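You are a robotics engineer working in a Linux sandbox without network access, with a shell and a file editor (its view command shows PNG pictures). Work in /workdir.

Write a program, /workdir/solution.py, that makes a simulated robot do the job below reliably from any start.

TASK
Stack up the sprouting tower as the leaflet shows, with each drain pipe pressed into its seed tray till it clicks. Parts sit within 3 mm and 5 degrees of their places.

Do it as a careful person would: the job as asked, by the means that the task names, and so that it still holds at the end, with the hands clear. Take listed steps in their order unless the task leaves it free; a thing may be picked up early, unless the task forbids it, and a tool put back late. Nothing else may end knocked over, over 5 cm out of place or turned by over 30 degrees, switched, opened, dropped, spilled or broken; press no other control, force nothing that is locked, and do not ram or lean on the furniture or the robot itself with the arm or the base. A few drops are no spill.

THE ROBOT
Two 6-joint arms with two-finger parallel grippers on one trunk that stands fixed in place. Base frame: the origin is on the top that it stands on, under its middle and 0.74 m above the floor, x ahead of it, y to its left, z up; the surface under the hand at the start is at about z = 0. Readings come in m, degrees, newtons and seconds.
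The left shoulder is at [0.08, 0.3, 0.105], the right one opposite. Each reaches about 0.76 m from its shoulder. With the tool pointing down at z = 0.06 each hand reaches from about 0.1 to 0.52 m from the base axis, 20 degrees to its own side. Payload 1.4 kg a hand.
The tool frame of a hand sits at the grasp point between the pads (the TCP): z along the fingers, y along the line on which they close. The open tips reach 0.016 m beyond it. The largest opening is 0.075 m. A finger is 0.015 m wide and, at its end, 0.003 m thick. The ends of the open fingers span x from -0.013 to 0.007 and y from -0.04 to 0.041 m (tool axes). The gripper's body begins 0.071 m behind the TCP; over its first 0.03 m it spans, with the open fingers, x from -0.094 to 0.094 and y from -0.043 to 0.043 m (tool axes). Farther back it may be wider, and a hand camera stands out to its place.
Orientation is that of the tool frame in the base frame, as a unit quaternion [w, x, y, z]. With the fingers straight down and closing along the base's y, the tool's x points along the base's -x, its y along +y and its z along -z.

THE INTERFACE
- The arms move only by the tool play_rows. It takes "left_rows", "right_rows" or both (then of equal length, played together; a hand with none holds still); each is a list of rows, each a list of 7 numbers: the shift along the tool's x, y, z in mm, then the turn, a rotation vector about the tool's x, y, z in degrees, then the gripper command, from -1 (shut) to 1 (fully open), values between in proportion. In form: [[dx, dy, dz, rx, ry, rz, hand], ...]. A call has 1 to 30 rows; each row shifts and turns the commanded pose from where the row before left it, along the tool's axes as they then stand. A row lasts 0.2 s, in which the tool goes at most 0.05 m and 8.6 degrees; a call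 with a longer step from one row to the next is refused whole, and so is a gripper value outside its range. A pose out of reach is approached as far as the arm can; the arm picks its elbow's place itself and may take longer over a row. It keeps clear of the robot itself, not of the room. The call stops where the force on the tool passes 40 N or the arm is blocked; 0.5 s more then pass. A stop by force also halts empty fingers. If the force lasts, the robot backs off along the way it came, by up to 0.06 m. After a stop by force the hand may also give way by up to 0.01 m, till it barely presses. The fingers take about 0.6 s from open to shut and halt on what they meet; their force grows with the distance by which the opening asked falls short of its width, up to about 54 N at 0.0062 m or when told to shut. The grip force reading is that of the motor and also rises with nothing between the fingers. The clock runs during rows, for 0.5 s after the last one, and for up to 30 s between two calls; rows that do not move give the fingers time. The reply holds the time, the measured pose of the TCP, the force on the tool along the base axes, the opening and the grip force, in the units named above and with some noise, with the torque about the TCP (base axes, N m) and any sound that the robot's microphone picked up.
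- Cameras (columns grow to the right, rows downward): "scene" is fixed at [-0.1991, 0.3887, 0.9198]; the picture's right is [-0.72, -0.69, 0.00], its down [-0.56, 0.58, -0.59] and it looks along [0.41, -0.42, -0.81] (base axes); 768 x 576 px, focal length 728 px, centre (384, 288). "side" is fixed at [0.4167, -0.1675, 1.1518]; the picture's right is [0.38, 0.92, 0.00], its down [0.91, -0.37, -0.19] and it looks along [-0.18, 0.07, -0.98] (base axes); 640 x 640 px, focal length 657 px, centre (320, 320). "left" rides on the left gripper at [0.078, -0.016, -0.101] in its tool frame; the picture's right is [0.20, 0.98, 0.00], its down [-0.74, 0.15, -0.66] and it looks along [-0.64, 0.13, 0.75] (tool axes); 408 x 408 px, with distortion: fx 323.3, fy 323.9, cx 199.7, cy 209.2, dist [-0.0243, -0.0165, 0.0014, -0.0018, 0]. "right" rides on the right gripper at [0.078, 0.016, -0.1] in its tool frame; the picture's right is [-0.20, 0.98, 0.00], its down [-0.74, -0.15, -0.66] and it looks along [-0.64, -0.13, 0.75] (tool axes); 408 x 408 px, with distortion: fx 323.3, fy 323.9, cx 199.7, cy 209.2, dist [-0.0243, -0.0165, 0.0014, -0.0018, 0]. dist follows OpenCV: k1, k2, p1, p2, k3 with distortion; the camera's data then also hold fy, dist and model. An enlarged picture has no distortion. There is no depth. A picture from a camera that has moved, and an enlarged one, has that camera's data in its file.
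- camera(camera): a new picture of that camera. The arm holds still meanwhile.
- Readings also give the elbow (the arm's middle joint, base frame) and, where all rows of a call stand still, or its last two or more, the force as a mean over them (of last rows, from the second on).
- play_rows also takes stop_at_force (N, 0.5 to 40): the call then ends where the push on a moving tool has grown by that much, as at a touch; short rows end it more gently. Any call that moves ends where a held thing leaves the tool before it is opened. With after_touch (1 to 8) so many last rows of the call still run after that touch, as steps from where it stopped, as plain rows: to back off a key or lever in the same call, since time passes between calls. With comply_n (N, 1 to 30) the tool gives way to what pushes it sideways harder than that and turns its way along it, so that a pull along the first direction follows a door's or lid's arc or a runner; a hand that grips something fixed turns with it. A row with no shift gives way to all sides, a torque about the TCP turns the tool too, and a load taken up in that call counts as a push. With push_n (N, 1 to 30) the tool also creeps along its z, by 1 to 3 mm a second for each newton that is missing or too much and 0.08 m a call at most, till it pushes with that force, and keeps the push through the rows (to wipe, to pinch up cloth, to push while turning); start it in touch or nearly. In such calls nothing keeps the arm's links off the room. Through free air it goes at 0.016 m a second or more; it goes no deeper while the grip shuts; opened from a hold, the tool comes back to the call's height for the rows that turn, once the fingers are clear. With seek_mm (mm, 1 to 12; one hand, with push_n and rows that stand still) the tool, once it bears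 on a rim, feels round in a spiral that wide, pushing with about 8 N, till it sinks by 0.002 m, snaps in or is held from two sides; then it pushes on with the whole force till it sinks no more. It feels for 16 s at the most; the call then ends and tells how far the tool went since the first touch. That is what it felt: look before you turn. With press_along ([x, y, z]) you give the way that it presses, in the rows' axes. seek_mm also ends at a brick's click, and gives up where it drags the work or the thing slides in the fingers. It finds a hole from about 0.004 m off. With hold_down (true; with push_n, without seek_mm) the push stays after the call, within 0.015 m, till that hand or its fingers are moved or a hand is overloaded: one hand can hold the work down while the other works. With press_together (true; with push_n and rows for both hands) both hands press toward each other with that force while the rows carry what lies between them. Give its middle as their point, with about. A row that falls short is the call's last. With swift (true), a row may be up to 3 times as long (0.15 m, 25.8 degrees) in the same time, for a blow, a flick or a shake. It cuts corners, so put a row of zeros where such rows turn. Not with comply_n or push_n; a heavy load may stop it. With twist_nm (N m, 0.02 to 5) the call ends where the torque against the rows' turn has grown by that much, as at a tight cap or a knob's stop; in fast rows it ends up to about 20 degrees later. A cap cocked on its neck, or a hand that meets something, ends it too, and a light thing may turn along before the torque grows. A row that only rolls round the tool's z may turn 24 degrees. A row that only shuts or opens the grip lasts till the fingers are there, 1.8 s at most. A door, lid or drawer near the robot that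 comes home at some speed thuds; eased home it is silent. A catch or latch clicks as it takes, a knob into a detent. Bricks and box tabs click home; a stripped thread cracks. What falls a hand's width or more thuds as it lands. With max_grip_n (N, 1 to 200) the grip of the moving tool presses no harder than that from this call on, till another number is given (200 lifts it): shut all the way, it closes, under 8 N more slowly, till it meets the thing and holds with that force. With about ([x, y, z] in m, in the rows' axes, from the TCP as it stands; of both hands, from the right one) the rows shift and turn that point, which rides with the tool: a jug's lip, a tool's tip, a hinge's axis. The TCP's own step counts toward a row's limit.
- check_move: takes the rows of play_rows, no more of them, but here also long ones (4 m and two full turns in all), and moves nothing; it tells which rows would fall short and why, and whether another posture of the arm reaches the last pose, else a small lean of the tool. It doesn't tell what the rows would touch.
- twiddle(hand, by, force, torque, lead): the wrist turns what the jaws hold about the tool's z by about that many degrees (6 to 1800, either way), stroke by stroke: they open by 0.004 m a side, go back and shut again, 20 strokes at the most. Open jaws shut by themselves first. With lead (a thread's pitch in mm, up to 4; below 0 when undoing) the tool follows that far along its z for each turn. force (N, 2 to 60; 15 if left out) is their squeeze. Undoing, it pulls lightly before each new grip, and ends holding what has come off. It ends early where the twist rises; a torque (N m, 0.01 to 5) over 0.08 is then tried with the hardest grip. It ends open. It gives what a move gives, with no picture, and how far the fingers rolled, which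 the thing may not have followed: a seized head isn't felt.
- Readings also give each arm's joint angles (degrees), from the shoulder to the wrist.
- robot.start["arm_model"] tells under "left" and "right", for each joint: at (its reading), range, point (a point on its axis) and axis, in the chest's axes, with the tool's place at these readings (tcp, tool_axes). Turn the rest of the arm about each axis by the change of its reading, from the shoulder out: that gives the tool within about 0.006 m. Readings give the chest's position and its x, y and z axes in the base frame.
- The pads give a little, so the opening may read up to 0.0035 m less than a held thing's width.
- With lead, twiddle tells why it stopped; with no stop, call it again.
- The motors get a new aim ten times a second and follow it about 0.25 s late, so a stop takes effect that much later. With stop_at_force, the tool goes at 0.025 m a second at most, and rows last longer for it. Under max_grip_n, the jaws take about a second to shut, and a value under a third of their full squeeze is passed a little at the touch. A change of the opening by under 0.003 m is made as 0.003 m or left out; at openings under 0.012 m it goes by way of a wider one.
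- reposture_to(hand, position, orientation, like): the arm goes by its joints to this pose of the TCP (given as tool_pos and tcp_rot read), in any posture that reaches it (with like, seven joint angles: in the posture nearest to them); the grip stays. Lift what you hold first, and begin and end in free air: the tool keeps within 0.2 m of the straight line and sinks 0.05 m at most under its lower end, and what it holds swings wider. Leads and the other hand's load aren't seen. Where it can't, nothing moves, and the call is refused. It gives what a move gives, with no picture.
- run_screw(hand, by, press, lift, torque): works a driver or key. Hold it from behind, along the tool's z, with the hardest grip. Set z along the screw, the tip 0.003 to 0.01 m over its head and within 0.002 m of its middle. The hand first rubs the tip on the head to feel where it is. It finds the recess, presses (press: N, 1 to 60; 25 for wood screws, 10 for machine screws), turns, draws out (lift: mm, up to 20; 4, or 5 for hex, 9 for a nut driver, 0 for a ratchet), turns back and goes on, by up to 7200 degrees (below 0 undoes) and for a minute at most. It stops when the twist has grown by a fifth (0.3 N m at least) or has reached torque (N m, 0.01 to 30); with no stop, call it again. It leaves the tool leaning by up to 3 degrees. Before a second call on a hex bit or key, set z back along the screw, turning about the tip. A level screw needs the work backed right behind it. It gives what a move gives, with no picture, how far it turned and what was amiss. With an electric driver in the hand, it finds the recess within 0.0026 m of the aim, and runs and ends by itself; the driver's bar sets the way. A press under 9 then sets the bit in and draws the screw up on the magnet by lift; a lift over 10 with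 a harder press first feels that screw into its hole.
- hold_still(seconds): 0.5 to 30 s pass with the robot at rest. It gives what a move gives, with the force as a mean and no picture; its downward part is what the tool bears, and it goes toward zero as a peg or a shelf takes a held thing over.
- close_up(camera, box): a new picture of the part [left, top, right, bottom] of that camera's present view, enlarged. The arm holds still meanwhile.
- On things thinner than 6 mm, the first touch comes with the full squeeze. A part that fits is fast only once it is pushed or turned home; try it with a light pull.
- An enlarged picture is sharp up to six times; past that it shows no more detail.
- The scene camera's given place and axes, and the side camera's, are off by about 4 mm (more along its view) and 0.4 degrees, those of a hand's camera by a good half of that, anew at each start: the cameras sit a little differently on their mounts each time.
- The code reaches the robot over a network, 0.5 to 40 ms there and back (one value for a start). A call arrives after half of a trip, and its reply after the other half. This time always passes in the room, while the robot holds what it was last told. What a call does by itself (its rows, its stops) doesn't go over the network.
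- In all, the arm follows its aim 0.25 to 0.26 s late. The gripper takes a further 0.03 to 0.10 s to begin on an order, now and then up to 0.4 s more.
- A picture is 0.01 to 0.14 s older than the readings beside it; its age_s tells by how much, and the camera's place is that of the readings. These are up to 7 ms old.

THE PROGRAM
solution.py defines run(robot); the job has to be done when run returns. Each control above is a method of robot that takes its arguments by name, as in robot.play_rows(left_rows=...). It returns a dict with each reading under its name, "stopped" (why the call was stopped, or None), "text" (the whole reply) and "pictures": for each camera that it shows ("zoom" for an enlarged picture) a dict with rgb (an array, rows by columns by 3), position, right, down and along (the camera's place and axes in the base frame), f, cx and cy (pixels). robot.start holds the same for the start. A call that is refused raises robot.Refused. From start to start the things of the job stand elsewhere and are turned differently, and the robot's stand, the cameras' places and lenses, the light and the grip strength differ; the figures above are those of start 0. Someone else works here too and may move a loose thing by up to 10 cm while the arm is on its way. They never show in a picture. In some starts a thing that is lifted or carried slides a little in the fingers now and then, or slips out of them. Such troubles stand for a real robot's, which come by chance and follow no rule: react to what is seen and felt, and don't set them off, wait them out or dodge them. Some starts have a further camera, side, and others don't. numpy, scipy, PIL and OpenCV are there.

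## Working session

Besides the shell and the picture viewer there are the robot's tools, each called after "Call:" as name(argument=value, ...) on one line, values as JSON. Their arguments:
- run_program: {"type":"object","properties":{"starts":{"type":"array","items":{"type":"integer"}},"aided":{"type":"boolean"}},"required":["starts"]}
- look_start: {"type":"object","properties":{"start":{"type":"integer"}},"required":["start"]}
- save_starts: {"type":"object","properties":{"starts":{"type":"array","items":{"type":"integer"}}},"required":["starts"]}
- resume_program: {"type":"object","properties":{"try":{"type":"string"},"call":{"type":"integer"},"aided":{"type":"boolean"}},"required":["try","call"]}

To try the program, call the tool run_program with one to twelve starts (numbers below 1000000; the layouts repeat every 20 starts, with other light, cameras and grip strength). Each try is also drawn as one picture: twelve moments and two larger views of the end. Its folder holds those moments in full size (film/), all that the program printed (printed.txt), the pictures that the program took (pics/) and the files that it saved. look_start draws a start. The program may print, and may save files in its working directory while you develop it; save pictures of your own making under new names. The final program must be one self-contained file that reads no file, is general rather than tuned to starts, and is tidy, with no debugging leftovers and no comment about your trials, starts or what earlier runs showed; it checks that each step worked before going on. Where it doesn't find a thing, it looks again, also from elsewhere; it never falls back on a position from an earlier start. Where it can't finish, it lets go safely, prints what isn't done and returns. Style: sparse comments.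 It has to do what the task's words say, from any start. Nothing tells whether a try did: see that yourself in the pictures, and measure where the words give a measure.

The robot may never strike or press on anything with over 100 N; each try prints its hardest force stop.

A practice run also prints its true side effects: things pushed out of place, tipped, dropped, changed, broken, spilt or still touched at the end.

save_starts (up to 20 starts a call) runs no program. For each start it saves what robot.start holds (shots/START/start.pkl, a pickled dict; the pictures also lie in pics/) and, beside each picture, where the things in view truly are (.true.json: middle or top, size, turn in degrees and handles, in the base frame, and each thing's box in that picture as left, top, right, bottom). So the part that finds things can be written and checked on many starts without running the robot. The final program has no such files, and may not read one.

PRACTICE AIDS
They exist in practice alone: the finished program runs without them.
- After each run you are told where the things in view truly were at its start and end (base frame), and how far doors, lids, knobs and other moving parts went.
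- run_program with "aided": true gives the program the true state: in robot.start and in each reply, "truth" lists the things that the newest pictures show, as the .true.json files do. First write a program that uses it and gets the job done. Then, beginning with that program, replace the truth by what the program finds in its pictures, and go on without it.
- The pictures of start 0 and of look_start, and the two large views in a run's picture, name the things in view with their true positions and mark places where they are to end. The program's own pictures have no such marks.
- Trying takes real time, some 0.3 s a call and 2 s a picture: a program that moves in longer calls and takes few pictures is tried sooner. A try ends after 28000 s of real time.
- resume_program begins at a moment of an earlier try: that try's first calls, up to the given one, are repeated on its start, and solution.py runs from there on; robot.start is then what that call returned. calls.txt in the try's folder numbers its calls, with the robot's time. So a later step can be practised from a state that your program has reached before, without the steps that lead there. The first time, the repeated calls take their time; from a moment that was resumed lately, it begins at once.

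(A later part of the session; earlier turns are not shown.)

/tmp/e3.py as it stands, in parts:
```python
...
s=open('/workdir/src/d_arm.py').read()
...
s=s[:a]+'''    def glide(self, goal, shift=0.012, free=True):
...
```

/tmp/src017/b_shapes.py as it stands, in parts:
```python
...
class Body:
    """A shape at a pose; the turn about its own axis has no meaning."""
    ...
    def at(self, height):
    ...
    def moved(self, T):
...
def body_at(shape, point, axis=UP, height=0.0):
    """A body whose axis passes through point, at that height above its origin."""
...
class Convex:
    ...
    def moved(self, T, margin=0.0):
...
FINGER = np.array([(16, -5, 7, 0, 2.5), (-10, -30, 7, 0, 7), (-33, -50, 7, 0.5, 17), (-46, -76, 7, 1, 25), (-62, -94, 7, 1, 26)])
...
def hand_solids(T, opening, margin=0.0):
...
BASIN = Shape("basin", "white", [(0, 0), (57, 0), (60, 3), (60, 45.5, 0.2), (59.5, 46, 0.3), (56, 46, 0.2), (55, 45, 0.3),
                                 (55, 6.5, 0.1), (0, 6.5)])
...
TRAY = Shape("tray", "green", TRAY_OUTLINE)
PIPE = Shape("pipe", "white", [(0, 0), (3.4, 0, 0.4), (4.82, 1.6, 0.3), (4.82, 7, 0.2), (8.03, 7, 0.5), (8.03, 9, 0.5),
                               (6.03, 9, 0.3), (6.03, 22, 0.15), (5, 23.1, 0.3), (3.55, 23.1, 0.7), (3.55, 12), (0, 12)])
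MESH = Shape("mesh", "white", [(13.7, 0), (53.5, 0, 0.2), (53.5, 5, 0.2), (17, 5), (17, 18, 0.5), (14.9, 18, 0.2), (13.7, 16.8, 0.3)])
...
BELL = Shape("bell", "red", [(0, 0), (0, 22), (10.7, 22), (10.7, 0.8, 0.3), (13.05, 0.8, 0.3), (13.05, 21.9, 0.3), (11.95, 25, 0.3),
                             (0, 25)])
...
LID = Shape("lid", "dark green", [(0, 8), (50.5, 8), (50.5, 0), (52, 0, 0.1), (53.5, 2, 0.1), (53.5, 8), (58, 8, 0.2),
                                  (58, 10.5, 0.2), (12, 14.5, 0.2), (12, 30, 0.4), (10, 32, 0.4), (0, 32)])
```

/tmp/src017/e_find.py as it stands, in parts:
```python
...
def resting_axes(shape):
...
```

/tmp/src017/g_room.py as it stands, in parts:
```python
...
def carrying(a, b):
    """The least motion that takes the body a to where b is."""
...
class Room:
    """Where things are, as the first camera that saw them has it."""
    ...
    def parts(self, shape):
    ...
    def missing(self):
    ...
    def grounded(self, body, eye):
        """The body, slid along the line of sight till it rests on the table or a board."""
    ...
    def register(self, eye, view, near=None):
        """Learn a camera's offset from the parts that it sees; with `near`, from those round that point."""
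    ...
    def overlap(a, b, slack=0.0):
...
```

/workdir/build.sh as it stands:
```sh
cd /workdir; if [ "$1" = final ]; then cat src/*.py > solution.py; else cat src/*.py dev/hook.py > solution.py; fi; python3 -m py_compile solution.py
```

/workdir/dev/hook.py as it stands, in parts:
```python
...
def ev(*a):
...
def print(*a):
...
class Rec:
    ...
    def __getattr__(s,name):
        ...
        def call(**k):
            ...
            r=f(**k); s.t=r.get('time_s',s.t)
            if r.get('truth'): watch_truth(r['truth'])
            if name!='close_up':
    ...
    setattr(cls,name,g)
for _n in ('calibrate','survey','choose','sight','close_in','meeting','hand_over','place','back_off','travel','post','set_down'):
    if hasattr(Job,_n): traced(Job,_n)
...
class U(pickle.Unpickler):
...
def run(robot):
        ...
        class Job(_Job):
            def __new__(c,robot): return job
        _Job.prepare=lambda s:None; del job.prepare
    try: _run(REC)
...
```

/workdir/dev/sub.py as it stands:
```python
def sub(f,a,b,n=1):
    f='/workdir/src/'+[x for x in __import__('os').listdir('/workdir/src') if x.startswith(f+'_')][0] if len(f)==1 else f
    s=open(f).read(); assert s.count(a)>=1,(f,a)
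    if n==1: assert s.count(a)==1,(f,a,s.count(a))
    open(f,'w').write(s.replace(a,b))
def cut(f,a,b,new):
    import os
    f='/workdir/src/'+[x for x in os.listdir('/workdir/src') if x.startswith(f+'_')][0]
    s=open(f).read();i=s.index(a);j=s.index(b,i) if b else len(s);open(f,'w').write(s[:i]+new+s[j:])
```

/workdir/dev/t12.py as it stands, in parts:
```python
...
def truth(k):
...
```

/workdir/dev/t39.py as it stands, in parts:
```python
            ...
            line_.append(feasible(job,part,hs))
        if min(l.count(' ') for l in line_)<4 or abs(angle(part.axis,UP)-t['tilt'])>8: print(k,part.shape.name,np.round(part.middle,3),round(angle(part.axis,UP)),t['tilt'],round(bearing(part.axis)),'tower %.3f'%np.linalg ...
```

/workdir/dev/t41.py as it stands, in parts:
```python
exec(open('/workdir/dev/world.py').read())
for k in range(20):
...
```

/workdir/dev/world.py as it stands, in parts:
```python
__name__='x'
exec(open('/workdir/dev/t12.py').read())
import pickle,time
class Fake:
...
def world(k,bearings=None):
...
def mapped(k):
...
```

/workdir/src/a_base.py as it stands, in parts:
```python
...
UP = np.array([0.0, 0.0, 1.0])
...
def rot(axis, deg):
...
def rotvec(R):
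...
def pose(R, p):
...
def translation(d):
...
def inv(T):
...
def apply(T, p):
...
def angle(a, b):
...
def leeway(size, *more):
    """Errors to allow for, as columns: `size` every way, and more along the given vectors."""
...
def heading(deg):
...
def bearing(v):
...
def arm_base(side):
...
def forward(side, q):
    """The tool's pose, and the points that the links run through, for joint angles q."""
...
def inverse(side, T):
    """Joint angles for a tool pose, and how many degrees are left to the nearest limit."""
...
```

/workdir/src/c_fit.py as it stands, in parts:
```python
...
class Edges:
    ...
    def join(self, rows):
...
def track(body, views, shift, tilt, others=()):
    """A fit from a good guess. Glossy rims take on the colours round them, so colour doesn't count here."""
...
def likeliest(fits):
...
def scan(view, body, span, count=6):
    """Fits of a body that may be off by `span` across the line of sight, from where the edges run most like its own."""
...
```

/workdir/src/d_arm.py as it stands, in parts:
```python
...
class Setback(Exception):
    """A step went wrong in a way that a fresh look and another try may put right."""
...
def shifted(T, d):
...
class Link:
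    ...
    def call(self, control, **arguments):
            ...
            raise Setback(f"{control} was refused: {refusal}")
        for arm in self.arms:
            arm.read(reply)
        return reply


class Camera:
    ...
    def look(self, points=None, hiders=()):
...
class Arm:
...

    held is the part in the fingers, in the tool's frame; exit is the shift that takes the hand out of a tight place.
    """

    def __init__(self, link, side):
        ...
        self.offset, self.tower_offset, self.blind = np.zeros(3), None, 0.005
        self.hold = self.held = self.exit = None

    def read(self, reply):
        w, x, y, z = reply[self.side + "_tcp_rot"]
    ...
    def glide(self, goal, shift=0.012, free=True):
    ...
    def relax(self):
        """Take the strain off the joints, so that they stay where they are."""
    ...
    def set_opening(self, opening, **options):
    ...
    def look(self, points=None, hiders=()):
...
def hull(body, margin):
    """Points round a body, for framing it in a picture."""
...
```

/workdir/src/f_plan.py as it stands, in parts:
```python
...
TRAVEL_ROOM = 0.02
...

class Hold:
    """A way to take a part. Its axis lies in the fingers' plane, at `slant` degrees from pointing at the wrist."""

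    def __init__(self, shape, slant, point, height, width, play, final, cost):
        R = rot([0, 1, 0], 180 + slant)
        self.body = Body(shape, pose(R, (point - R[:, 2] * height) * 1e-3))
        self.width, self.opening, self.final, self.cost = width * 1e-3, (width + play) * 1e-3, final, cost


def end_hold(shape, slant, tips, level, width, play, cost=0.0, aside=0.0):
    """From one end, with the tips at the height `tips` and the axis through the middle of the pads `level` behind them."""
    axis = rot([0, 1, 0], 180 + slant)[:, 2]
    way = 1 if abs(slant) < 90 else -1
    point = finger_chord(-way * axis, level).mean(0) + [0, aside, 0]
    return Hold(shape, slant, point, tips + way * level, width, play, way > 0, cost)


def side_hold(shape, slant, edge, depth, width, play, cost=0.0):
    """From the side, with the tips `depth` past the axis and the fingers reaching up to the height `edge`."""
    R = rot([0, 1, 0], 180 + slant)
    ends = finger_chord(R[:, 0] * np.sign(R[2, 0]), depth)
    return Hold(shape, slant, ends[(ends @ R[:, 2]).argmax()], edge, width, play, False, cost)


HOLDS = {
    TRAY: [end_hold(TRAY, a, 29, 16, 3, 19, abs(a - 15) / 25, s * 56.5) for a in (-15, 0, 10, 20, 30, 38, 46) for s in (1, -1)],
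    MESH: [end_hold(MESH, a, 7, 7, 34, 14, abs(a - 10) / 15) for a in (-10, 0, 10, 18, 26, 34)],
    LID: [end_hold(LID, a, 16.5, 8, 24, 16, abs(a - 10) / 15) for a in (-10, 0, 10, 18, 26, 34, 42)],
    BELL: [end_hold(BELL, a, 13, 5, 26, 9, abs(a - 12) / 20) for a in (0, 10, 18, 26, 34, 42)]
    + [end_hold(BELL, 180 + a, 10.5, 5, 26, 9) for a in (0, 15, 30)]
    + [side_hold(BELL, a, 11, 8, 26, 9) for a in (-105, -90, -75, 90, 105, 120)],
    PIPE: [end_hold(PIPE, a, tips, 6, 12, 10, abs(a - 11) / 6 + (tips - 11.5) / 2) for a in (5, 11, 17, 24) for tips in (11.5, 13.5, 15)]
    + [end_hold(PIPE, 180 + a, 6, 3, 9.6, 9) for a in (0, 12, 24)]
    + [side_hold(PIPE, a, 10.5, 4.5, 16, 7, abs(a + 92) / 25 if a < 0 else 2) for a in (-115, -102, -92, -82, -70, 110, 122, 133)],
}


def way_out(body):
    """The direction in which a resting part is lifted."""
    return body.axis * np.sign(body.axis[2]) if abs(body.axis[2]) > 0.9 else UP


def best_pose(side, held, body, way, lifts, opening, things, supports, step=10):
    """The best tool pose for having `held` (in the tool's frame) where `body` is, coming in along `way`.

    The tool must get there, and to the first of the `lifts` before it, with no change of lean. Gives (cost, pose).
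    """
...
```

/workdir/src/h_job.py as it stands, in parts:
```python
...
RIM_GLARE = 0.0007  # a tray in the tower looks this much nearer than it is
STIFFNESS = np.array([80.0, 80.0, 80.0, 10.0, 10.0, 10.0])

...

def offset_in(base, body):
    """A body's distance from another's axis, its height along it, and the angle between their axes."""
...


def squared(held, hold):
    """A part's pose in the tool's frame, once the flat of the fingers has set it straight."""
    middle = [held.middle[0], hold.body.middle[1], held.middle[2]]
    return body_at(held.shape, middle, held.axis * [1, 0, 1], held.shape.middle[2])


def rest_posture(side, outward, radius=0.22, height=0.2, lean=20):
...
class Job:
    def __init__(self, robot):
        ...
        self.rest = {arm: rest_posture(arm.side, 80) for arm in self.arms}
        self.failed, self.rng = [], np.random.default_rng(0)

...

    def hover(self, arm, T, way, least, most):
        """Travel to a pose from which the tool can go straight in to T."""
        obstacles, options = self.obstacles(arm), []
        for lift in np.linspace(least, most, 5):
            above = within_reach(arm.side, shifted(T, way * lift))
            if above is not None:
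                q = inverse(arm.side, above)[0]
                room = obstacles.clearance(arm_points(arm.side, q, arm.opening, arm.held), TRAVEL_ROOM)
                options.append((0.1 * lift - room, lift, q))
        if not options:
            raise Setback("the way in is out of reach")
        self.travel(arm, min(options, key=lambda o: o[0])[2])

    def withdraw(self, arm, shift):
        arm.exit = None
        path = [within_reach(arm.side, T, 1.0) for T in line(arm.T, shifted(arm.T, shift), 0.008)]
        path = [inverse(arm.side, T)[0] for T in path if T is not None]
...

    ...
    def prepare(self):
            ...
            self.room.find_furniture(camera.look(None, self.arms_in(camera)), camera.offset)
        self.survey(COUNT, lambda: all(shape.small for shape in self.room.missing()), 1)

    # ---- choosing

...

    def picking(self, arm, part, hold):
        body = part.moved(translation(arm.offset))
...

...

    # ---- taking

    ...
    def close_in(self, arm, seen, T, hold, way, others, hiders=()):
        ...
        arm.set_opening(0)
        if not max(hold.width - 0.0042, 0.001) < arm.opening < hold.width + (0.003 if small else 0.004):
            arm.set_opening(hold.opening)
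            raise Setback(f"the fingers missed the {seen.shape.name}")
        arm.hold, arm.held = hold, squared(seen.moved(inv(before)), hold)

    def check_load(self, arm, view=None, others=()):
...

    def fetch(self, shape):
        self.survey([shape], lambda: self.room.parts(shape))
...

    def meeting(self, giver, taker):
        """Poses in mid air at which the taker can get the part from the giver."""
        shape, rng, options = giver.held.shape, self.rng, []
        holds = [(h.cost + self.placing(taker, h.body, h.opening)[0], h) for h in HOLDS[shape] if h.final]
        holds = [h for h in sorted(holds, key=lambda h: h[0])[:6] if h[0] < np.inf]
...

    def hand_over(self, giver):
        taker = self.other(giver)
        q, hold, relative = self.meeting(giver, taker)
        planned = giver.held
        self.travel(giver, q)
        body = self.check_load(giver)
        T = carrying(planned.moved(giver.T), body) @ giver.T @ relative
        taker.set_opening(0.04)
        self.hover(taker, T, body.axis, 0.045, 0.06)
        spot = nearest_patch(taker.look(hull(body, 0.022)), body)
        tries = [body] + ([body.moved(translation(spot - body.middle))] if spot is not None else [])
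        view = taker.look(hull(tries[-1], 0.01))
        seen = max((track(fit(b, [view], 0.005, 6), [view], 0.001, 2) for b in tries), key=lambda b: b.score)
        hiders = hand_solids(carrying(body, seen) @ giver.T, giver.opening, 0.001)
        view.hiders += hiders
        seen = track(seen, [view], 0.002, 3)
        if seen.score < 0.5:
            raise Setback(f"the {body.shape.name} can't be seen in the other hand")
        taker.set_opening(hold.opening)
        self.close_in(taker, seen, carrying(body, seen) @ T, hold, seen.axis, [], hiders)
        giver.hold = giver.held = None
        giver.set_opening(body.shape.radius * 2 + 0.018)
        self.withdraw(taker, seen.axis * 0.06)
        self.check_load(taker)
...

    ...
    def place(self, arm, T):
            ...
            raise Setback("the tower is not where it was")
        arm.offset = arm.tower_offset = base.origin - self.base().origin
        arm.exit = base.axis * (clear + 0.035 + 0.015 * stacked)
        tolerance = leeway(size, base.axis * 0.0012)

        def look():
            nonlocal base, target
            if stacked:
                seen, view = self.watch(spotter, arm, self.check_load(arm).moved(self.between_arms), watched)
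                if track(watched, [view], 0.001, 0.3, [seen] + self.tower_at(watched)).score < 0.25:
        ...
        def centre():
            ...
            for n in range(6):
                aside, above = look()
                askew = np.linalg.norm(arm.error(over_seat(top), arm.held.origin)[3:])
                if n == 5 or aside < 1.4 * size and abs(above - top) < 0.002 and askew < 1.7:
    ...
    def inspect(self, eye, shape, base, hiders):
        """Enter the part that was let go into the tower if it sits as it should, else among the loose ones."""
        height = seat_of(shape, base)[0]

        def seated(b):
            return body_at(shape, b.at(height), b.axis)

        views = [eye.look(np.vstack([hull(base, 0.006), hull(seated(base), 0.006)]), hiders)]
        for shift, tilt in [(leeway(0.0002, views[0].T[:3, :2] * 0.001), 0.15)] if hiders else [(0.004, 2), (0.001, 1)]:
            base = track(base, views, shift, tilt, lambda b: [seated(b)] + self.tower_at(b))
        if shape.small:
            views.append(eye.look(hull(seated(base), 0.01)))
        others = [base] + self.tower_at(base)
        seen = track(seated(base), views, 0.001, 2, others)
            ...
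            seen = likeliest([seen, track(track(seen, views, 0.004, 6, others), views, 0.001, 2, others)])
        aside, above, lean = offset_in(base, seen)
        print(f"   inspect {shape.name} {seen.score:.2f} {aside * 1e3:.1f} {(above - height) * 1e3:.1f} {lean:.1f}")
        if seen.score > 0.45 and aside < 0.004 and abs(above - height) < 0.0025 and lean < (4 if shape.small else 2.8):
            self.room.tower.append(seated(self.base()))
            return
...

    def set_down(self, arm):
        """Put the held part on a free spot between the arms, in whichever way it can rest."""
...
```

```bash
cd /workdir && cat > /tmp/e2.py <<'EOF'
import sys; sys.path.insert(0,'/workdir/dev')
from sub import *
cut('f','class Hold:','def way_out','''class Hold:
    """A way to take a part: `body` is where it lies in the tool's frame.

    Held so, a part can be put on its seat ("place"), be handed to the other arm ("pass"), or only be moved ("shift").
    """

    def __init__(self, body, width, play, use, cost):
        self.body, self.use, self.cost = body, use, cost
        self.width, self.opening = width * 1e-3, (width + play) * 1e-3


def slanted(slant):
    """The axes of a part that lies in the fingers' plane, so many degrees from pointing at the wrist."""
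    return rot([0, 1, 0], 180 + slant)


def end_hold(shape, slant, tips, level, width, play, cost=0.0, aside=0.0):
    """From one end, with the tips at the height `tips` and the axis through the middle of the pads `level` behind them."""
    R, way = slanted(slant), 1 if abs(slant) < 90 else -1
    origin = finger_chord(-way * R[:, 2], level).mean(0) + [0, aside, 0] - R[:, 2] * (tips + way * level)
    return Hold(Body(shape, pose(R, origin * 1e-3)), width, play, "place" if way > 0 else "pass", cost)


def side_hold(shape, slant, edge, depth, width, play, use, cost=0.0):
    """From the side, with the tips `depth` past the axis and the fingers reaching up to the height `edge`."""
    R = slanted(slant)
    ends = finger_chord(R[:, 0] * np.sign(R[2, 0]), depth)
    origin = ends[(ends @ R[:, 2]).argmax()] - R[:, 2] * edge
    return Hold(Body(shape, pose(R, origin * 1e-3)), width, play, use, cost)


def length_holds(shape, depth):
    """By its two ends, with the tips `depth` past the axis."""
    middle = np.array([1, 0, FINGER[0, 0] - depth]) * 1e-3
    return [Hold(body_at(shape, middle, [0, s, 0], shape.middle[2]), shape.high * 1e3, 9, "shift", 2.0) for s in (1, -1)]


SLANTS = (-135, -120, -105, -90, -75, -60, -45, 45, 60, 75, 90, 105, 120, 135)
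HOLDS = {
    TRAY: [end_hold(TRAY, a, 29, 16, 3, 19, abs(a - 15) / 25, s * 56.5) for a in (-15, 0, 10, 20, 30, 38, 46) for s in (1, -1)],
    MESH: [end_hold(MESH, a, 7, 7, 34, 14, abs(a - 10) / 15) for a in (-10, 0, 10, 18, 26, 34)],
    LID: [end_hold(LID, a, 16.5, 8, 24, 16, abs(a - 10) / 15) for a in (-10, 0, 10, 18, 26, 34, 42)],
    BELL: [end_hold(BELL, a, 13, 5, 26, 9, abs(a - 12) / 20) for a in (0, 10, 18, 26, 34, 42)]
    + [end_hold(BELL, 180 + a, 10.5, 5, 26, 9) for a in (0, 15, 30)]
    + [side_hold(BELL, a, 11, 8, 26, 9, "pass") for a in (-105, -90, -75, 90, 105, 120)]
    + [side_hold(BELL, a, 21, 6, 26, 9, "shift", 1.0) for a in SLANTS] + length_holds(BELL, 7),
    PIPE: [end_hold(PIPE, a, tips, 6, 12, 10, abs(a - 11) / 6 + (tips - 11.5) / 2) for a in (5, 11, 17, 24) for tips in (11.5, 13.5, 15)]
    + [end_hold(PIPE, 180 + a, 6, 3, 9.6, 9) for a in (0, 12, 24)]
    + [side_hold(PIPE, a, 10.5, 4.5, 16, 7, "pass", abs(a + 92) / 25 if a < 0 else 2) for a in (-115, -102, -92, -82, -70, 110, 122, 133)]
    + [side_hold(PIPE, a, edge, 4.5, 16, 7, "shift", 1.0) for a in SLANTS for edge in (14, 20)]
    + [side_hold(PIPE, a, 27, 3.5, 12, 9, "shift", 2.0) for a in SLANTS] + length_holds(PIPE, 3),
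}


''')
sub('h','''    middle = [held.middle[0], hold.body.middle[1], held.middle[2]]
    return body_at(held.shape, middle, held.axis * [1, 0, 1], held.shape.middle[2])
''','''    middle = [held.middle[0], hold.body.middle[1], held.middle[2]]
    axis = hold.body.axis if abs(hold.body.axis[1]) > 0.9 else held.axis * [1, 0, 1]
    return body_at(held.shape, middle, axis, held.shape.middle[2])
''')
sub('h','STIFFNESS =','DETOUR = 20.0  # the cost of putting a part down on its way\nSTIFFNESS =')
sub('h','''def offset_in(base, body):''','''def seated(shape, base):
    return body_at(shape, base.at(seat_of(shape, base)[0]), base.axis)


def offset_in(base, body):''')
cut('h','    def hover(','    def withdraw(','''    def hover(self, arm, T, way, least, most):
        """Travel to a pose from which the tool can go straight in to T; an empty hand keeps that place well in view."""
        obstacles, options = self.obstacles(arm), []
        backward = -T[:3, 2] / max(-T[:3, 2] @ way, 0.7) - way
        for lift, share in itertools.product(np.linspace(least, most, 5), (0,) if arm.held else (0, 0.5, 1)):
            above = within_reach(arm.side, shifted(T, (way + backward * share) * lift))
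            if above is not None:
                q = inverse(arm.side, above)[0]
                room = obstacles.clearance(arm_points(arm.side, q, arm.opening, arm.held), 1.5 * TRAVEL_ROOM)
                aside = 0 if arm.held else np.linalg.norm(apply(inv(above), T[:3, 3])[:2] - [0.005, 0])
                options.append((0.15 * lift + 0.3 * max(aside - 0.015, 0) - room - min(room, 0.015), q))
        if not options:
            raise Setback("the way in is out of reach")
        self.travel(arm, min(options, key=lambda o: o[0])[1])

''')
cut('h','    def picking(','    # ---- taking','''    def picking(self, arm, part, hold, extra=()):
        """The cost and the tool pose of taking a part; there may be extra things in the way."""
        body = part.moved(translation(arm.offset))
        things, supports = self.surroundings(arm, [part])
        things += [b.moved(translation(arm.offset)) for b in extra]
        lifts = (0.012 if part.middle[2] > 0.05 else min(0.02, 1.3 * part.extent), 0.035, 0.05)
        return best_pose(arm.side, hold.body, body, way_out(body), lifts, hold.opening, Obstacles(things), Obstacles(supports))

    def ways(self, shape):
        """For each arm and hold, what it costs to get a part that is taken so on to its seat."""
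        direct = {(arm, hold): self.placing(arm, hold.body, hold.opening)[0] + (arm is self.left)
                  for arm in self.arms for hold in HOLDS[shape] if hold.use == "place"}
        costs = {}
        for arm in self.arms:
            passed_on = 3 + min(cost + h.cost for (a, h), cost in direct.items() if a is not arm)
            for hold in HOLDS[shape]:
                onward = passed_on if hold.use == "pass" else direct.get((arm, hold), DETOUR)
                costs[arm, hold] = hold.cost + min(onward, DETOUR)
        return costs

    def easiest(self, part, costs, limit=np.inf, extra=()):
        """The cost, arm and hold of the best way to take a part; no arm if there is none under the limit."""
        best = (limit, None, None)
        for (arm, hold), cost in sorted(costs.items(), key=lambda c: c[1]):
            cost += sum(1 + 1 * (a is arm) + 2 * (a is arm and h is hold) for p, a, h in self.tried if Room.overlap(p, part))
            if cost < best[0]:
                best = min(best, (cost + self.picking(arm, part, hold, extra)[0], arm, hold), key=lambda b: b[0])
        return best

    def hemmed_in(self):
        """A small part that must be moved away before the tower grows, and the arm and hold for that."""
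        for part in self.room.loose:
            if part.shape.small and offset_in(self.base(), part)[0] < 0.2 and sum(Room.overlap(t[0], part) for t in self.tried) < 3:
                if self.easiest(part, self.ways(part.shape), DETOUR, [seated(TRAY, self.base())])[1] is None:
                    _, arm, hold = self.easiest(part, {(arm, hold): hold.cost for arm in self.arms for hold in HOLDS[part.shape]})
                    if arm is not None:
                        return part, arm, hold

    def choose(self, shape):
        """The part, arm and hold for this step. Parts that would be harder to get later go first."""
        costs, options = self.ways(shape), []
        astray = [b for b in self.room.parts(shape) if offset_in(self.base(), b)[0] < BASIN.radius]
        for part in astray or self.room.parts(shape):
            cost, arm, hold = self.easiest(part, costs)
            if shape is TRAY:
                cost -= 15 * np.linalg.norm(part.origin - arm_base("right"))
            else:
                cost += 40 * min(offset_in(self.base(), part)[0], 0.2)
            options.append((cost, part, arm, hold))
        cost, *choice = min(options, key=lambda o: o[0], default=(np.inf,))
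        if cost == np.inf:
            raise Setback(f"no way to get at a {shape.name}")
        return choice

''')
sub('h','self.failed, self.rng = [], ','self.tried, self.rng = [], ')
cut('h','    def fetch(','    def meeting(','''    def fetch(self, part, arm, hold):
        shape, room = part.shape, self.room
        self.tried.append((part, arm, hold))
        self.park(self.other(arm))
        arm.set_opening(max(hold.opening, 0.04))
        self.hover(arm, self.picking(arm, part, hold)[1], way_out(part), 0.045, 0.09)
        room.register(arm, room.view(arm, []), part.middle)
        room.loose.remove(part)
        others = [b.moved(translation(arm.offset)) for b in room.loose + room.tower]
        seen = self.sight(arm, part.moved(translation(arm.offset)), others)
        if seen is None:
            raise Setback(f"the {shape.name} has gone from its place")
        arm.offset[2] = np.clip(seen.middle[2] - part.middle[2], -0.012, 0.012)
        found = seen.moved(translation(-arm.offset))
        twin = next((b for b in room.parts(shape) if Room.overlap(b, found, 0.005)), None)
        if twin and np.linalg.norm(twin.middle - found.middle) < np.linalg.norm(part.middle - found.middle):
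            room.loose[room.loose.index(twin)], part = part, twin
        if np.linalg.norm(found.middle - part.middle) < 0.015 and angle(found.axis, part.axis) < 20:
            arm.offset = seen.middle - part.middle
            found = seen.moved(translation(-arm.offset))
        room.loose.append(found)
        T = self.picking(arm, found, hold)[1]
        if T is None:
            raise Setback(f"the {shape.name} lies otherwise than thought")
        if np.linalg.norm(rotvec(T[:3, :3] @ arm.T[:3, :3].T)) > 25:
            self.hover(arm, T, way_out(found), 0.045, 0.09)
            seen = self.sight(arm, seen, others) or seen
            T = carrying(found.moved(translation(arm.offset)), seen) @ T
        arm.set_opening(hold.opening)
        others = [b.moved(translation(arm.offset)) for b in room.loose + room.tower if b is not found]
        self.close_in(arm, seen, T, hold, way_out(seen), others)
        room.loose.remove(found)
        self.withdraw(arm, way_out(seen) * 0.07)
        self.check_load(arm)
        return arm

''')
sub('h','for h in HOLDS[shape] if h.final]','for h in HOLDS[shape] if h.use == "place"]')
sub('h','''        if not options:
            raise Setback(f"no way to pass the {shape.name} from hand to hand")
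        return min(options, key=lambda o: o[0])[1:]
''','''        return min(options, key=lambda o: o[0])[1:] if options else None
''')
cut('h','    def hand_over(','        taker.set_opening(hold.opening)','''    def hand_over(self, giver):
        """Pass the part on if there is a way; gives the arm that has it then."""
        taker, planned = self.other(giver), giver.held
        meeting = self.meeting(giver, taker)
        if meeting is None:
            return giver
        q, hold, relative = meeting
        self.park(taker)
        self.travel(giver, q)
        giver.relax()
        body = self.check_load(giver)
        T = carrying(planned.moved(giver.T), body) @ giver.T @ relative
        taker.set_opening(0.045)
        self.hover(taker, T, body.axis, 0.055, 0.08)
        for seen in scan(taker.look(hull(body, 0.03)), body, 0.04)[:2]:
            hiders = hand_solids(carrying(body, seen) @ giver.T, giver.opening, 0.001)
            view = taker.look(hull(seen, 0.008), hiders)
            seen = track(track(seen, [view], 0.003, 4), [view], 0.001, 2)
            if seen.score > 0.55:
                break
        else:
            raise Setback(f"the {body.shape.name} can't be seen in the other hand")
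''')
sub('h','giver.set_opening(body.shape.radius * 2 + 0.018)','giver.set_opening(body.shape.radius * 2 + 0.018)')
sub('h','''        arm.hold, arm.held = hold, squared(seen.moved(inv(before)), hold)
''','''        arm.hold, arm.held, arm.goes = hold, squared(seen.moved(inv(before)), hold), 0
''')
sub('d','''        self.hold = self.held = self.exit = None
''','''        self.hold = self.held = self.exit = None
        self.goes = 0
''')
sub('d','''    held is the part in the fingers, in the tool's frame; exit is the shift that takes the hand out of a tight place.
''','''    held is the part in the fingers, in the tool's frame, and goes counts the tries made with it;
    exit is the shift that takes the hand out of a tight place.
''')
sub('h','''        def look():
            nonlocal base, target
            if stacked:
''','''        def look(sunk=False):
            nonlocal base, target
            if stacked and sunk:
                self.check_load(arm)
            elif stacked:
''')
sub('h','''                aside, above = look()
                if above > gap + 0.003 or n == 2 or aside < 1.4 * size:''','''                aside, above = look(gap < entry)
                if above > gap + 0.003 or n == 2 or aside < 1.4 * size:''')
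cut('h','        height = seat_of(shape, base)[0]\n\n        def seated','        aside, above, lean = offset_in(base, seen)','''        height = seat_of(shape, base)[0]
        views = [eye.look(np.vstack([hull(base, 0.006), hull(seated(shape, base), 0.006)]), hiders)]
        for shift, tilt in [(leeway(0.0002, views[0].T[:3, :2] * 0.001), 0.15)] if hiders else [(0.004, 2), (0.001, 1)]:
            base = track(base, views, shift, tilt, lambda b: [seated(shape, b)] + self.tower_at(b))
        if shape.small:
            views.append(eye.look(hull(seated(shape, base), 0.01)))
        others = [base] + self.tower_at(base)
        seen = track(seated(shape, base), views, 0.001, 2, others)
        if seen.score < 0.55:
            seen = likeliest([seen, track(track(seen, views, 0.004, 6, others), views, 0.001, 2, others)])
''')
sub('h','self.room.tower.append(seated(self.base()))','self.room.tower.append(seated(shape, self.base()))')
cut('h','    def set_down(',None,'''    def resting_place(self, arm):
        """A free spot from which the held part will be easy to take, in whichever way it can rest there."""
        shape, rng, options = arm.held.shape, self.rng, []
        things, supports = map(Obstacles, self.surroundings(arm))
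        costs, taller = self.ways(shape), [seated(TRAY, self.base())] * shape.small
        axes = resting_axes(shape)[2:] + [UP] * (12 if shape is BELL else shape is not PIPE)
        for _ in range(3000):
            point, axis = rng.uniform([0.14, -0.55, 0.02], [0.46, 0.33, 0.02]), rng.choice(axes)
            foot = np.array([[*(point + heading(a) * (shape.extent + 0.015) + arm.offset), 0] for a in range(0, 360, 30)])
            heights = [supports.clearance(foot[k:k + 1], 1) for k in range(len(foot))]
            if np.ptp(heights) > 0.001 or things.clearance(np.vstack([foot, foot.mean(0)]), 0.02) < 0.02:
                continue
            body = self.room.grounded(body_at(shape, point - UP * (0.015 - shape.middle[2]), axis, shape.middle[2]), point + UP)
            cost, T = best_pose(arm.side, arm.held, body.moved(translation(arm.offset)), UP, (0.02, 0.05), arm.hold.opening,
                                things, supports, 10)
            if T is not None:
                onward = self.easiest(body, costs, DETOUR, taller)[0]
                rolls = 3 * (shape is BELL and axis[2] < 0.9)
                options.append((cost + 2 * onward + rolls + 15 * np.linalg.norm(point - [0.28, -0.05, 0.02]), onward < DETOUR, T, body))
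                if sum(o[1] for o in options) > 11 or len(options) > 80:
                    break
        if not options:
            raise Setback(f"no place to put the {shape.name} down")
        return min(options, key=lambda o: o[0])[2:]

    def set_down(self, arm):
        T, body = self.resting_place(arm)
        opening = arm.hold.opening
        self.park(self.other(arm))
        self.hover(arm, T, UP, 0.045, 0.09)
        arm.exit = UP * 0.07
        arm.glide(shifted(T, UP * 0.012), 0.008)
        arm.glide(shifted(T, -UP * 0.004), 0.003, False)
        arm.hold = arm.held = None
        arm.set_opening(opening)
        self.room.loose.append(body)
        self.withdraw(arm, arm.exit)

    # ---- the steps

    def laden(self):
        return next((arm for arm in self.arms if arm.held), None)

    def back_off(self):
        for arm in self.arms:
            if arm.held is not None and arm.opening < max(0.001, arm.hold.width - 0.0075):
                arm.hold = arm.held = None
            if arm.exit is not None:
                self.withdraw(arm, arm.exit)

    def persist(self, step, attempts):
        """Try a step till it says that it is done."""
        for _ in range(attempts):
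            try:
                self.back_off()
                if step():
                    return True
            except Setback as setback:
                print(f"Setback: {setback}")
        return False

    def advance(self, shape):
        """One go at adding a part of this kind to the tower."""
        arm = self.laden()
        if arm or not self.room.tower:
            self.survey([BASIN], lambda: self.room.tower)
        if not self.room.tower:
            raise Setback("the basin is nowhere to be seen")
        if not arm:
            self.survey([shape], lambda: self.room.parts(shape))
            arm = self.fetch(*(shape is TRAY and self.hemmed_in() or self.choose(shape)))
        arm.goes += 1
        wanted = arm.held.shape is shape and arm.goes <= 3
        if wanted and arm.hold.use == "pass":
            arm = self.hand_over(arm)
        if wanted and arm.hold.use == "place":
            arm.offset = arm.offset if arm.tower_offset is None else arm.tower_offset.copy()
            T = self.placing(arm, arm.held, arm.hold.opening)[1]
            if T is not None:
                self.place(arm, T)
                return True
        self.set_down(arm)

    def add(self, shape):
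        self.tried = []
        return self.persist(lambda: self.advance(shape), 12)

    def leave(self):
        if self.laden():
            self.set_down(self.laden())
        for arm in self.arms:
            self.park(arm)
        return True


def run(robot):
    job = Job(robot)
    job.persist(job.prepare, 3)
    for n, shape in enumerate(STEPS):
        if not job.add(shape):
            print("Not done: " + ", ".join(s.name for s in STEPS[n:]))
            break
    job.persist(job.leave, 4)
''')
sub('h','''all(shape.small for shape in self.room.missing()), 1)
''','''all(shape.small for shape in self.room.missing()), 1)
        return True
''')
sub('h','arm.offset = arm.tower_offset = base.origin - self.base().origin','arm.tower_offset = base.origin - self.base().origin\n        arm.offset = arm.tower_offset.copy()')
sub('/workdir/dev/hook.py',"'post','set_down')","'post','set_down','fetch','resting_place')")
sub('/workdir/dev/hook.py',"            if r.get('truth')","            if s.n==1: ev('keys',list(r))\n            if r.get('truth')")
sub('/workdir/dev/hook.py',"_Job.prepare=lambda s:None","_Job.prepare=lambda s:True")
sub('d','''        for arm in self.arms:
            arm.read(reply)''','''        for arm in self.arms if 'left_tool_pos' in reply else ():
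            arm.read(reply)''')
EOF
python3 /tmp/e2.py && sh build.sh
cat > dev/t52.py <<'EOF'
exec(open('/workdir/dev/world.py').read())
def hn(arm,h): return f'{arm.side[0]}{HOLDS[h.body.shape].index(h)}{h.use[:2]}'
def fresh(k,kind):
    if kind=='m':
        old=mapped(k);job=Job(Fake(k));job.room=old.room
        for a,o in zip(job.arms,old.arms): a.mount=o.mount;job.rest[a]=old.rest[o];a.q=job.rest[a];a.T=forward(a.side,a.q)[0]
        return job
    return world(k)
def simulate(k,kind):
    job=fresh(k,kind);out=[];t0=time.time()
    for shape in STEPS:
        job.tried=[];s=shape.name[0].upper()+':'
        if not job.room.parts(shape): out.append(s+'none');job.room.tower.append(seated(shape,job.base()));continue
        for go in range(6):
            try:
                part,arm,hold=shape is TRAY and job.hemmed_in() or job.choose(shape)
                job.tried.append((part,arm,hold));job.room.loose.remove(part);arm.hold,arm.held,arm.opening=hold,hold.body,hold.width
                s+=(part.shape.name[0] if part.shape is not shape else '')+hn(arm,hold)
                if part.shape is shape and hold.use=='pass':
                    m=job.meeting(arm,job.other(arm))
                    if m: arm.hold=arm.held=None;arm=job.other(arm);hold=m[1];arm.hold,arm.held=hold,hold.body;s+='>'+hn(arm,hold)
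                    else: s+='!meet'
                if part.shape is shape and hold.use=='place' and job.placing(arm,arm.held,hold.opening)[1] is not None:
                    arm.hold=arm.held=None;break
                T,b=job.resting_place(arm);job.room.loose.append(b);arm.hold=arm.held=None;s+=f'v({b.middle[0]:.2f},{b.middle[1]:.2f})'
            except Setback as e:
                s+=f'!!{e}';arm.hold=arm.held=None;break
        else: s+='!!LOOP'
        job.room.tower.append(seated(shape,job.base()));out.append(s.replace('pl','').replace('pa',''))
    print(k,kind,' '.join(out),f'{time.time()-t0:.0f}s',flush=True)
if len(sys.argv)>2:
    for k in eval(sys.argv[1]): simulate(k,sys.argv[2])
EOF
(python3 dev/t52.py 'range(0,20,2)' m > /tmp/a.txt 2>&1 &); timeout 560 python3 dev/t52.py 'range(1,20,2)' m > /tmp/b.txt 2>&1; sleep 10; cat /tmp/a.txt /tmp/b.txt
```

```text
0 m T:r13 P:l17>r3 M:r2 B:r2 T:r6 P:l17>r3 M:r2 B:r2 T:l7!!no ace to put the tray down P:l17>r3 M:r3 B:r4 L:r3 5s
2 m T:l7 P:r3 M:r2 B:r2 T:r10 P:!!no way to get at a pipe M:r2 B:r2 T:r9 P:!!no way to get at a pipe M:r3 B:r2 L:r3 9s
4 m T:r11 P:r3 M:r2 B:r2 T:r7 P:l17>r3 M:r2 B:r2 T:l7v(0.14,-0.10)r7 P:l17>r3 M:r3 B:l14>r3 L:r3 4s
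6 m T:r11 P:r3 M:r2 B:r1 T:r6 P:r3 M:r2 B:r2 T:l7v(0.42,0.12)r9 P:l19>r3 M:r3 B:r2 L:r3 4s
8 m T:l11 P:l19>r3 M:r2 B:r1 T:r9 P:l19>r3 M:r2 B:r2 T:r7 P:l17>r3 M:r3 B:r3 L:r3 3s
10 m T:l7 P:l13>r3 M:r2 B:r2 T:r11 P:l21>r4 M:r2 B:r2 T:r9 P:l21>r3 M:r3 B:r3 L:r3 4s
12 m T:r9 P:r3 M:r2 B:r1 T:r7 P:l20>r3 M:r2 B:r2 T:l7v(0.14,-0.10)r7 P:l21>r3 M:r3 B:r2 L:r3 3s
14 m T:l7 P:r3 M:r2 B:r2 T:18v(0.26,-0.04)r10 P:l17>r3 M:r3 B:r2 T:r11 P:l20>r7 M:r4 B:r3 L:r4 5s
16 m T:l7 P:r3 M:r2 B:r1 T:r9 P:r3 M:r2 B:r2 T:r9 P:l16>r3 M:r4 B:r2 L:r3 3s
18 m T:l7 P:r3 M:r2 B:r2 T:l6 P:r3 M:r2 B:r2 T:pr34shv(0.14,0.13)r11 P:l17>r3 M:r3 B:r3 L:r3 7s
1 m T:r9 P:r3 M:r2 B:r2 T:r7 P:l17>r3 M:r2 B:r2 T:l7v(0.15,-0.05)r7 P:l18>r4 M:r3 B:none L:r3 5s
3 m T:pr46shv(0.14,0.13)r8 P:r3 M:r2 B:r1 T:r7 P:l17>r3 M:r2 B:r2 T:l7v(0.41,0.12)r9 P:l17>r3 M:r3 B:r2 L:r3 5s
5 m T:pr64shv(0.18,0.04)l8 P:l17>r3 M:r2 B:r2 T:r13 P:l21>r3 M:r3 B:r2 T:r9 P:l20>r3 M:r3 B:r3 L:r3 4s
7 m T:pr65shv(0.16,-0.13)l7 P:r3 M:r2 B:r2 T:r8 P:r3 M:r2 B:r2 T:r9 P:l17>r3 M:r3 B:l11>r3 L:r3 4s
9 m T:l7 P:r3 M:r2 B:r2 T:r11 P:r3 M:r3 B:r2 T:r11 P:l17>r3 M:r4 B:r3 L:r4 4s
11 m T:pr65shv(0.14,-0.13)r9 P:l17>r3 M:r2 B:r1 T:r9 P:l17>r3 M:r2 B:r2 T:r7 P:l65shv(0.33,0.05)l17>r3 M:r3 B:r2 L:r3 5s
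13 m T:l9 P:r3 M:r2 B:r2 T:r10 P:r3 M:r2 B:r2 T:r9 P:l21>r3 M:r3 B:r2 L:r3 3s
15 m T:l7 P:l17>r3 M:r2 B:r3 T:r11 P:l22>r3 M:r3 B:l11>r1 T:r9 P:l21>r3 M:r4 B:l18shv(0.29,0.17)l11>r2 L:r3 4s
17 m T:r11 P:r3 M:r2 B:r1 T:r7 P:l20>r3 M:r2 B:r2 T:r7 P:r65shv(0.38,-0.01)l17>r3 M:r4 B:l11>r3 L:r3 5s
19 m T:48shv(0.18,0.04)r7 P:l17>r3 M:r2 B:r2 T:r13 P:l16>r3 M:r2 B:r2 T:l7v(0.15,-0.05)r7 P:l21>r3 M:r4 B:r2 L:r3 5s
```

```bash
cd /workdir && cat > /tmp/e3.py <<'EOF'
import sys; sys.path.insert(0,'/workdir/dev')
from sub import *
cut('h','            point, axis = rng.uniform([0.14','            cost, T = best_pose(arm.side, arm.held, body.moved','''            point, axis = rng.uniform([0.14, -0.55, 0.0], [0.46, 0.33, 0.0]), rng.choice(axes)
            foot = np.array([[*(point + heading(a) * (shape.radius + 0.012) + arm.offset + UP * 0.009), 0] for a in range(0, 360, 30)])
            heights = [supports.clearance(foot[k:k + 1], 1) for k in range(len(foot))]
            room = things.clearance(np.vstack([foot, foot.mean(0)]), 0.04)
            if np.ptp(heights) > 0.001 or room < (0.025 if shape.small else 0.008):
                continue
            body = self.room.grounded(body_at(shape, point + UP * (0.005 + shape.middle[2]), axis, shape.middle[2]), point + UP)
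''')
sub('h','''                rolls = 3 * (shape is BELL and axis[2] < 0.9)
                options.append((cost + 2 * onward + rolls + 15 * np.linalg.norm(point - [0.28, -0.05, 0.02]), onward < DETOUR, T, body))
''','''                cost += 3 * (shape is BELL and axis[2] < 0.9) + 20 * np.linalg.norm(point - [0.28, -0.05, 0.0]) - 50 * room
                options.append((cost + 2 * onward, onward < DETOUR, T, body))
''')
EOF
python3 /tmp/e3.py; python3 dev/t52.py '[0,4,6]' m; cat > /tmp/t.py <<'EOF'
import sys;sys.argv=['x']
exec(open('/workdir/dev/t52.py').read())
job=fresh(2,'m');T=truth(2)
print(job.base().origin)
for b in job.room.loose: print(b.shape.name,np.round(b.middle,3),round(angle(b.axis,UP)),round(bearing(b.axis)))
for t in T: 
    if 'pipe' in t['name'] or 'board' in t['name']: print(t['name'],t['centre'],t.get('tilt'),t.get('yaw'))
print([np.round(f.middle,3) for f in job.room.fixtures])
EOF
python3 /tmp/t.py
```

```text
0 m T:r13 P:l17>r3 M:r2 B:r2 T:r6 P:l17>r3 M:r2 B:r2 T:l7v(0.33,0.06)r7 P:l17>r3 M:r3 B:r4 L:r3 4s
4 m T:r11 P:r3 M:r2 B:r2 T:r7 P:l17>r3 M:r2 B:r2 T:l7v(0.16,-0.07)r7 P:l17>r3 M:r3 B:l14>r2 L:r3 4s
6 m T:r11 P:r3 M:r2 B:r1 T:r6 P:r3 M:r2 B:r2 T:l7v(0.35,0.08)r6 P:l19>r3 M:r3 B:r2 L:r3 4s
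[ 0.258 -0.059  0.   ]
tray [0.438 0.259 0.032] 8 16
tray [0.379 0.097 0.032] 0 -10
lid [ 0.225 -0.241  0.024] 0 -18
mesh [ 0.365 -0.207  0.018] 1 -36
mesh [ 0.364 -0.426  0.018] 1 -42
mesh [ 0.171 -0.383  0.018] 1 -44
bell [0.202 0.054 0.02 ] 0 20
bell [0.202 0.142 0.021] 0 -11
bell [0.202 0.098 0.021] 0 16
pipe [0.268 0.076 0.016] 98 -142
pipe [0.248 0.019 0.007] 98 168
pipe [0.264 0.14  0.02 ] 1 -34
tray [0.254 0.249 0.032] 0 -101
drain pipe [0.27, 0.137, 0.022] 0 -90.0
drain pipe [0.276, 0.072, 0.015] 98 136.0
drain pipe [0.256, 0.015, 0.007] 98 -94.0
sprouting tower mesh board [0.306, -0.319, 0.004] 0 -91.0
sprouting tower tray board [0.315, 0.165, 0.009] 0 -90.0
[array([-0.  , -0.  ,  0.03]), array([-0.08, -0.  ,  0.45]), array([ 0.572, -0.078,  0.088]), array([ 0.814, -0.078,  0.5  ]), array([0.263, 0.143, 0.012]), array([0.262, 0.099, 0.012]), array([0.261, 0.055, 0.012]), array([0.319, 0.785, 0.05 ])]
```

View /workdir/shots/2/pics/000_scene.png

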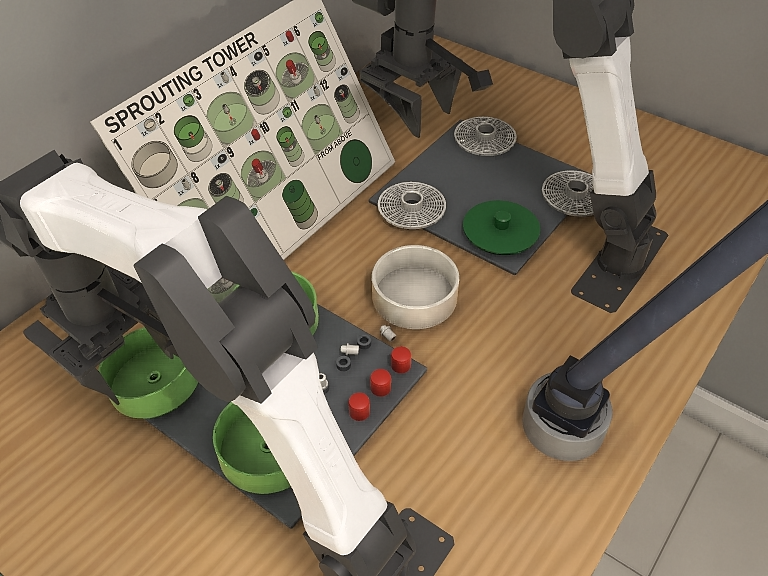

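```bash
cd /workdir && cat > /tmp/e4.py <<'EOF'
import sys; sys.path.insert(0,'/workdir/dev')
from sub import *
cut('f','def side_hold(','HOLDS = {','''def side_hold(shape, slant, edge, depth, width, play, cost=0.0):
    """From the side, with the tips `depth` past the axis and the fingers reaching up to the height `edge`."""
    R = slanted(slant)
    ends = finger_chord(R[:, 0] * np.sign(R[2, 0]), depth)
    origin = ends[(ends @ R[:, 2]).argmax()] - R[:, 2] * edge
    return Hold(Body(shape, pose(R, origin * 1e-3)), width, play, "pass", cost)


def skew_hold(shape, slant, skew, height, depth, cost):
    """From the side at any height, and askew to the fingers, which turn the part straight as they shut."""
    R = slanted(slant)
    inward = R[:, 0] * np.sign(R[2, 0])
    R = rot(inward, skew) @ R
    T = pose(R, (finger_chord(inward, depth).mean(0) - R[:, 2] * height) * 1e-3)
    skin = [heading(a) * r + UP * z for r, z in np.linspace(shape.a, shape.b, 10).reshape(-1, 2) for a in range(0, 360, 30)]
    x, y, z = apply(T, skin).T * 1e3
    y = y[(z < FINGER[0, 0] + 1) & (x < FINGER[0, 2] + 1) & (x > np.interp(-z, -FINGER[:, 0], FINGER[:, 1]) - 1)]
    return Hold(Body(shape, translation([0, -(y.min() + y.max()) / 2e3, 0]) @ T), np.ptp(y), 7, "shift", cost)


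def shift_holds(shape, heights, depth):
    slants = [s * a for a in (45, 60, 75, 90, 105, 120, 135) for s in (1, -1)]
    across = [skew_hold(shape, a, skew, height, depth, k + abs(skew) / 10)
              for k, height in enumerate(heights) for a in slants for skew in (0, 15, -15, 30, -30)]
    lengthwise = [skew_hold(shape, -90, s * 90 + skew, shape.high * 500, depth - 0.5, 1 + abs(skew) / 5) for s in (1, -1) for skew in (0, 14, -14)]
    return across + lengthwise


''')
sub('f','''    + [side_hold(BELL, a, 11, 8, 26, 9, "pass") for a in (-105, -90, -75, 90, 105, 120)]
    + [side_hold(BELL, a, 21, 6, 26, 9, "shift", 1.0) for a in SLANTS] + length_holds(BELL, 7),''','''    + [side_hold(BELL, a, 11, 8, 26, 9) for a in (-105, -90, -75, 90, 105, 120)] + shift_holds(BELL, (12,), 6),''')
sub('f','''16, 7, "pass", abs(a + 92)''','''16, 7, abs(a + 92)''')
sub('f','''    + [side_hold(PIPE, a, edge, 4.5, 16, 7, "shift", 1.0) for a in SLANTS for edge in (14, 20)]
    + [side_hold(PIPE, a, 27, 3.5, 12, 9, "shift", 2.0) for a in SLANTS] + length_holds(PIPE, 3),''','''    + shift_holds(PIPE, (11, 20, 5), 3.8),''')
sub('h','''    axis = hold.body.axis if abs(hold.body.axis[1]) > 0.9 else held.axis * [1, 0, 1]
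''','''    axis = held.axis * ([0, 1, 0] if abs(hold.body.axis[1]) > 0.9 else [1, 0, 1])
''')
sub('h','''        if not max(hold.width - 0.0042, 0.001) < arm.opening < hold.width + (0.003 if small else 0.004):
''','''        least = 0.005 if hold.use == "shift" else max(hold.width - 0.0042, 0.001)
        if not least < arm.opening < hold.width + (0.003 if small else 0.004):
''')
sub('h','arm.opening < max(0.001, arm.hold.width - 0.0075)','arm.opening < (0.001 if arm.held.shape is TRAY else 0.004)')
EOF
python3 /tmp/e4.py; cat > dev/t53.py <<'EOF'
import sys;A=sys.argv[1:];sys.argv=['x'];import time;t0=time.time()
exec(open('/workdir/dev/t52.py').read())
print('load',time.time()-t0,len(HOLDS[PIPE]))
print([round(h.width*1e3) for h in HOLDS[PIPE][23::7]])
for k in eval(A[0]):
    job=fresh(k,'m')
    for part in job.room.parts(PIPE)+job.room.parts(BELL):
        if abs(part.axis[2])>0.8: continue
        s='';t0=time.time();i=job.room.loose.index(part)
        for b in ([bearing(part.axis)] if A[1]=='0' else range(0,360,30)):
            p=body_at(part.shape,part.middle,rot(UP,b-bearing(part.axis))@part.axis,part.shape.middle[2]);job.room.loose[i]=p
            c,arm,h=job.easiest(p,job.ways(p.shape))
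            s+=(' --' if arm is None else f' {c:.0f}')+(hn(arm,h) if arm and A[1]=='0' else '')
        job.room.loose[i]=part
        print(k,part.shape.name,np.round(part.middle,3),round(bearing(part.axis)),'tower %.3f'%offset_in(job.base(),part)[0],s,'%.0fs'%(time.time()-t0),flush=True)
EOF
python3 dev/t53.py '[2]' 0; python3 dev/t53.py '[2]' 1
```

```text
load 1.149747371673584 239
[16, 16, 20, 17, 20, 16, 17, 20, 17, 19, 16, 16, 20, 17, 20, 14, 14, 20, 17, 19, 16, 16, 20, 17, 17, 16, 16, 18, 16, 16, 23]
2 pipe [0.268 0.076 0.016] -142 tower 0.143  22r38sh 1s
2 pipe [0.248 0.019 0.007] 168 tower 0.076  22r233sh 1s
load 1.1008543968200684 239
[16, 16, 20, 17, 20, 16, 17, 20, 17, 19, 16, 16, 20, 17, 20, 14, 14, 20, 17, 19, 16, 16, 20, 17, 17, 16, 16, 18, 16, 16, 23]
2 pipe [0.268 0.076 0.016] -142 tower 0.143  22 23 6 7 23 24 6 23 22 6 6 24 8s
2 pipe [0.248 0.019 0.007] 168 tower 0.076  7 26 23 21 22 23 23 23 23 5 7 24 8s
```

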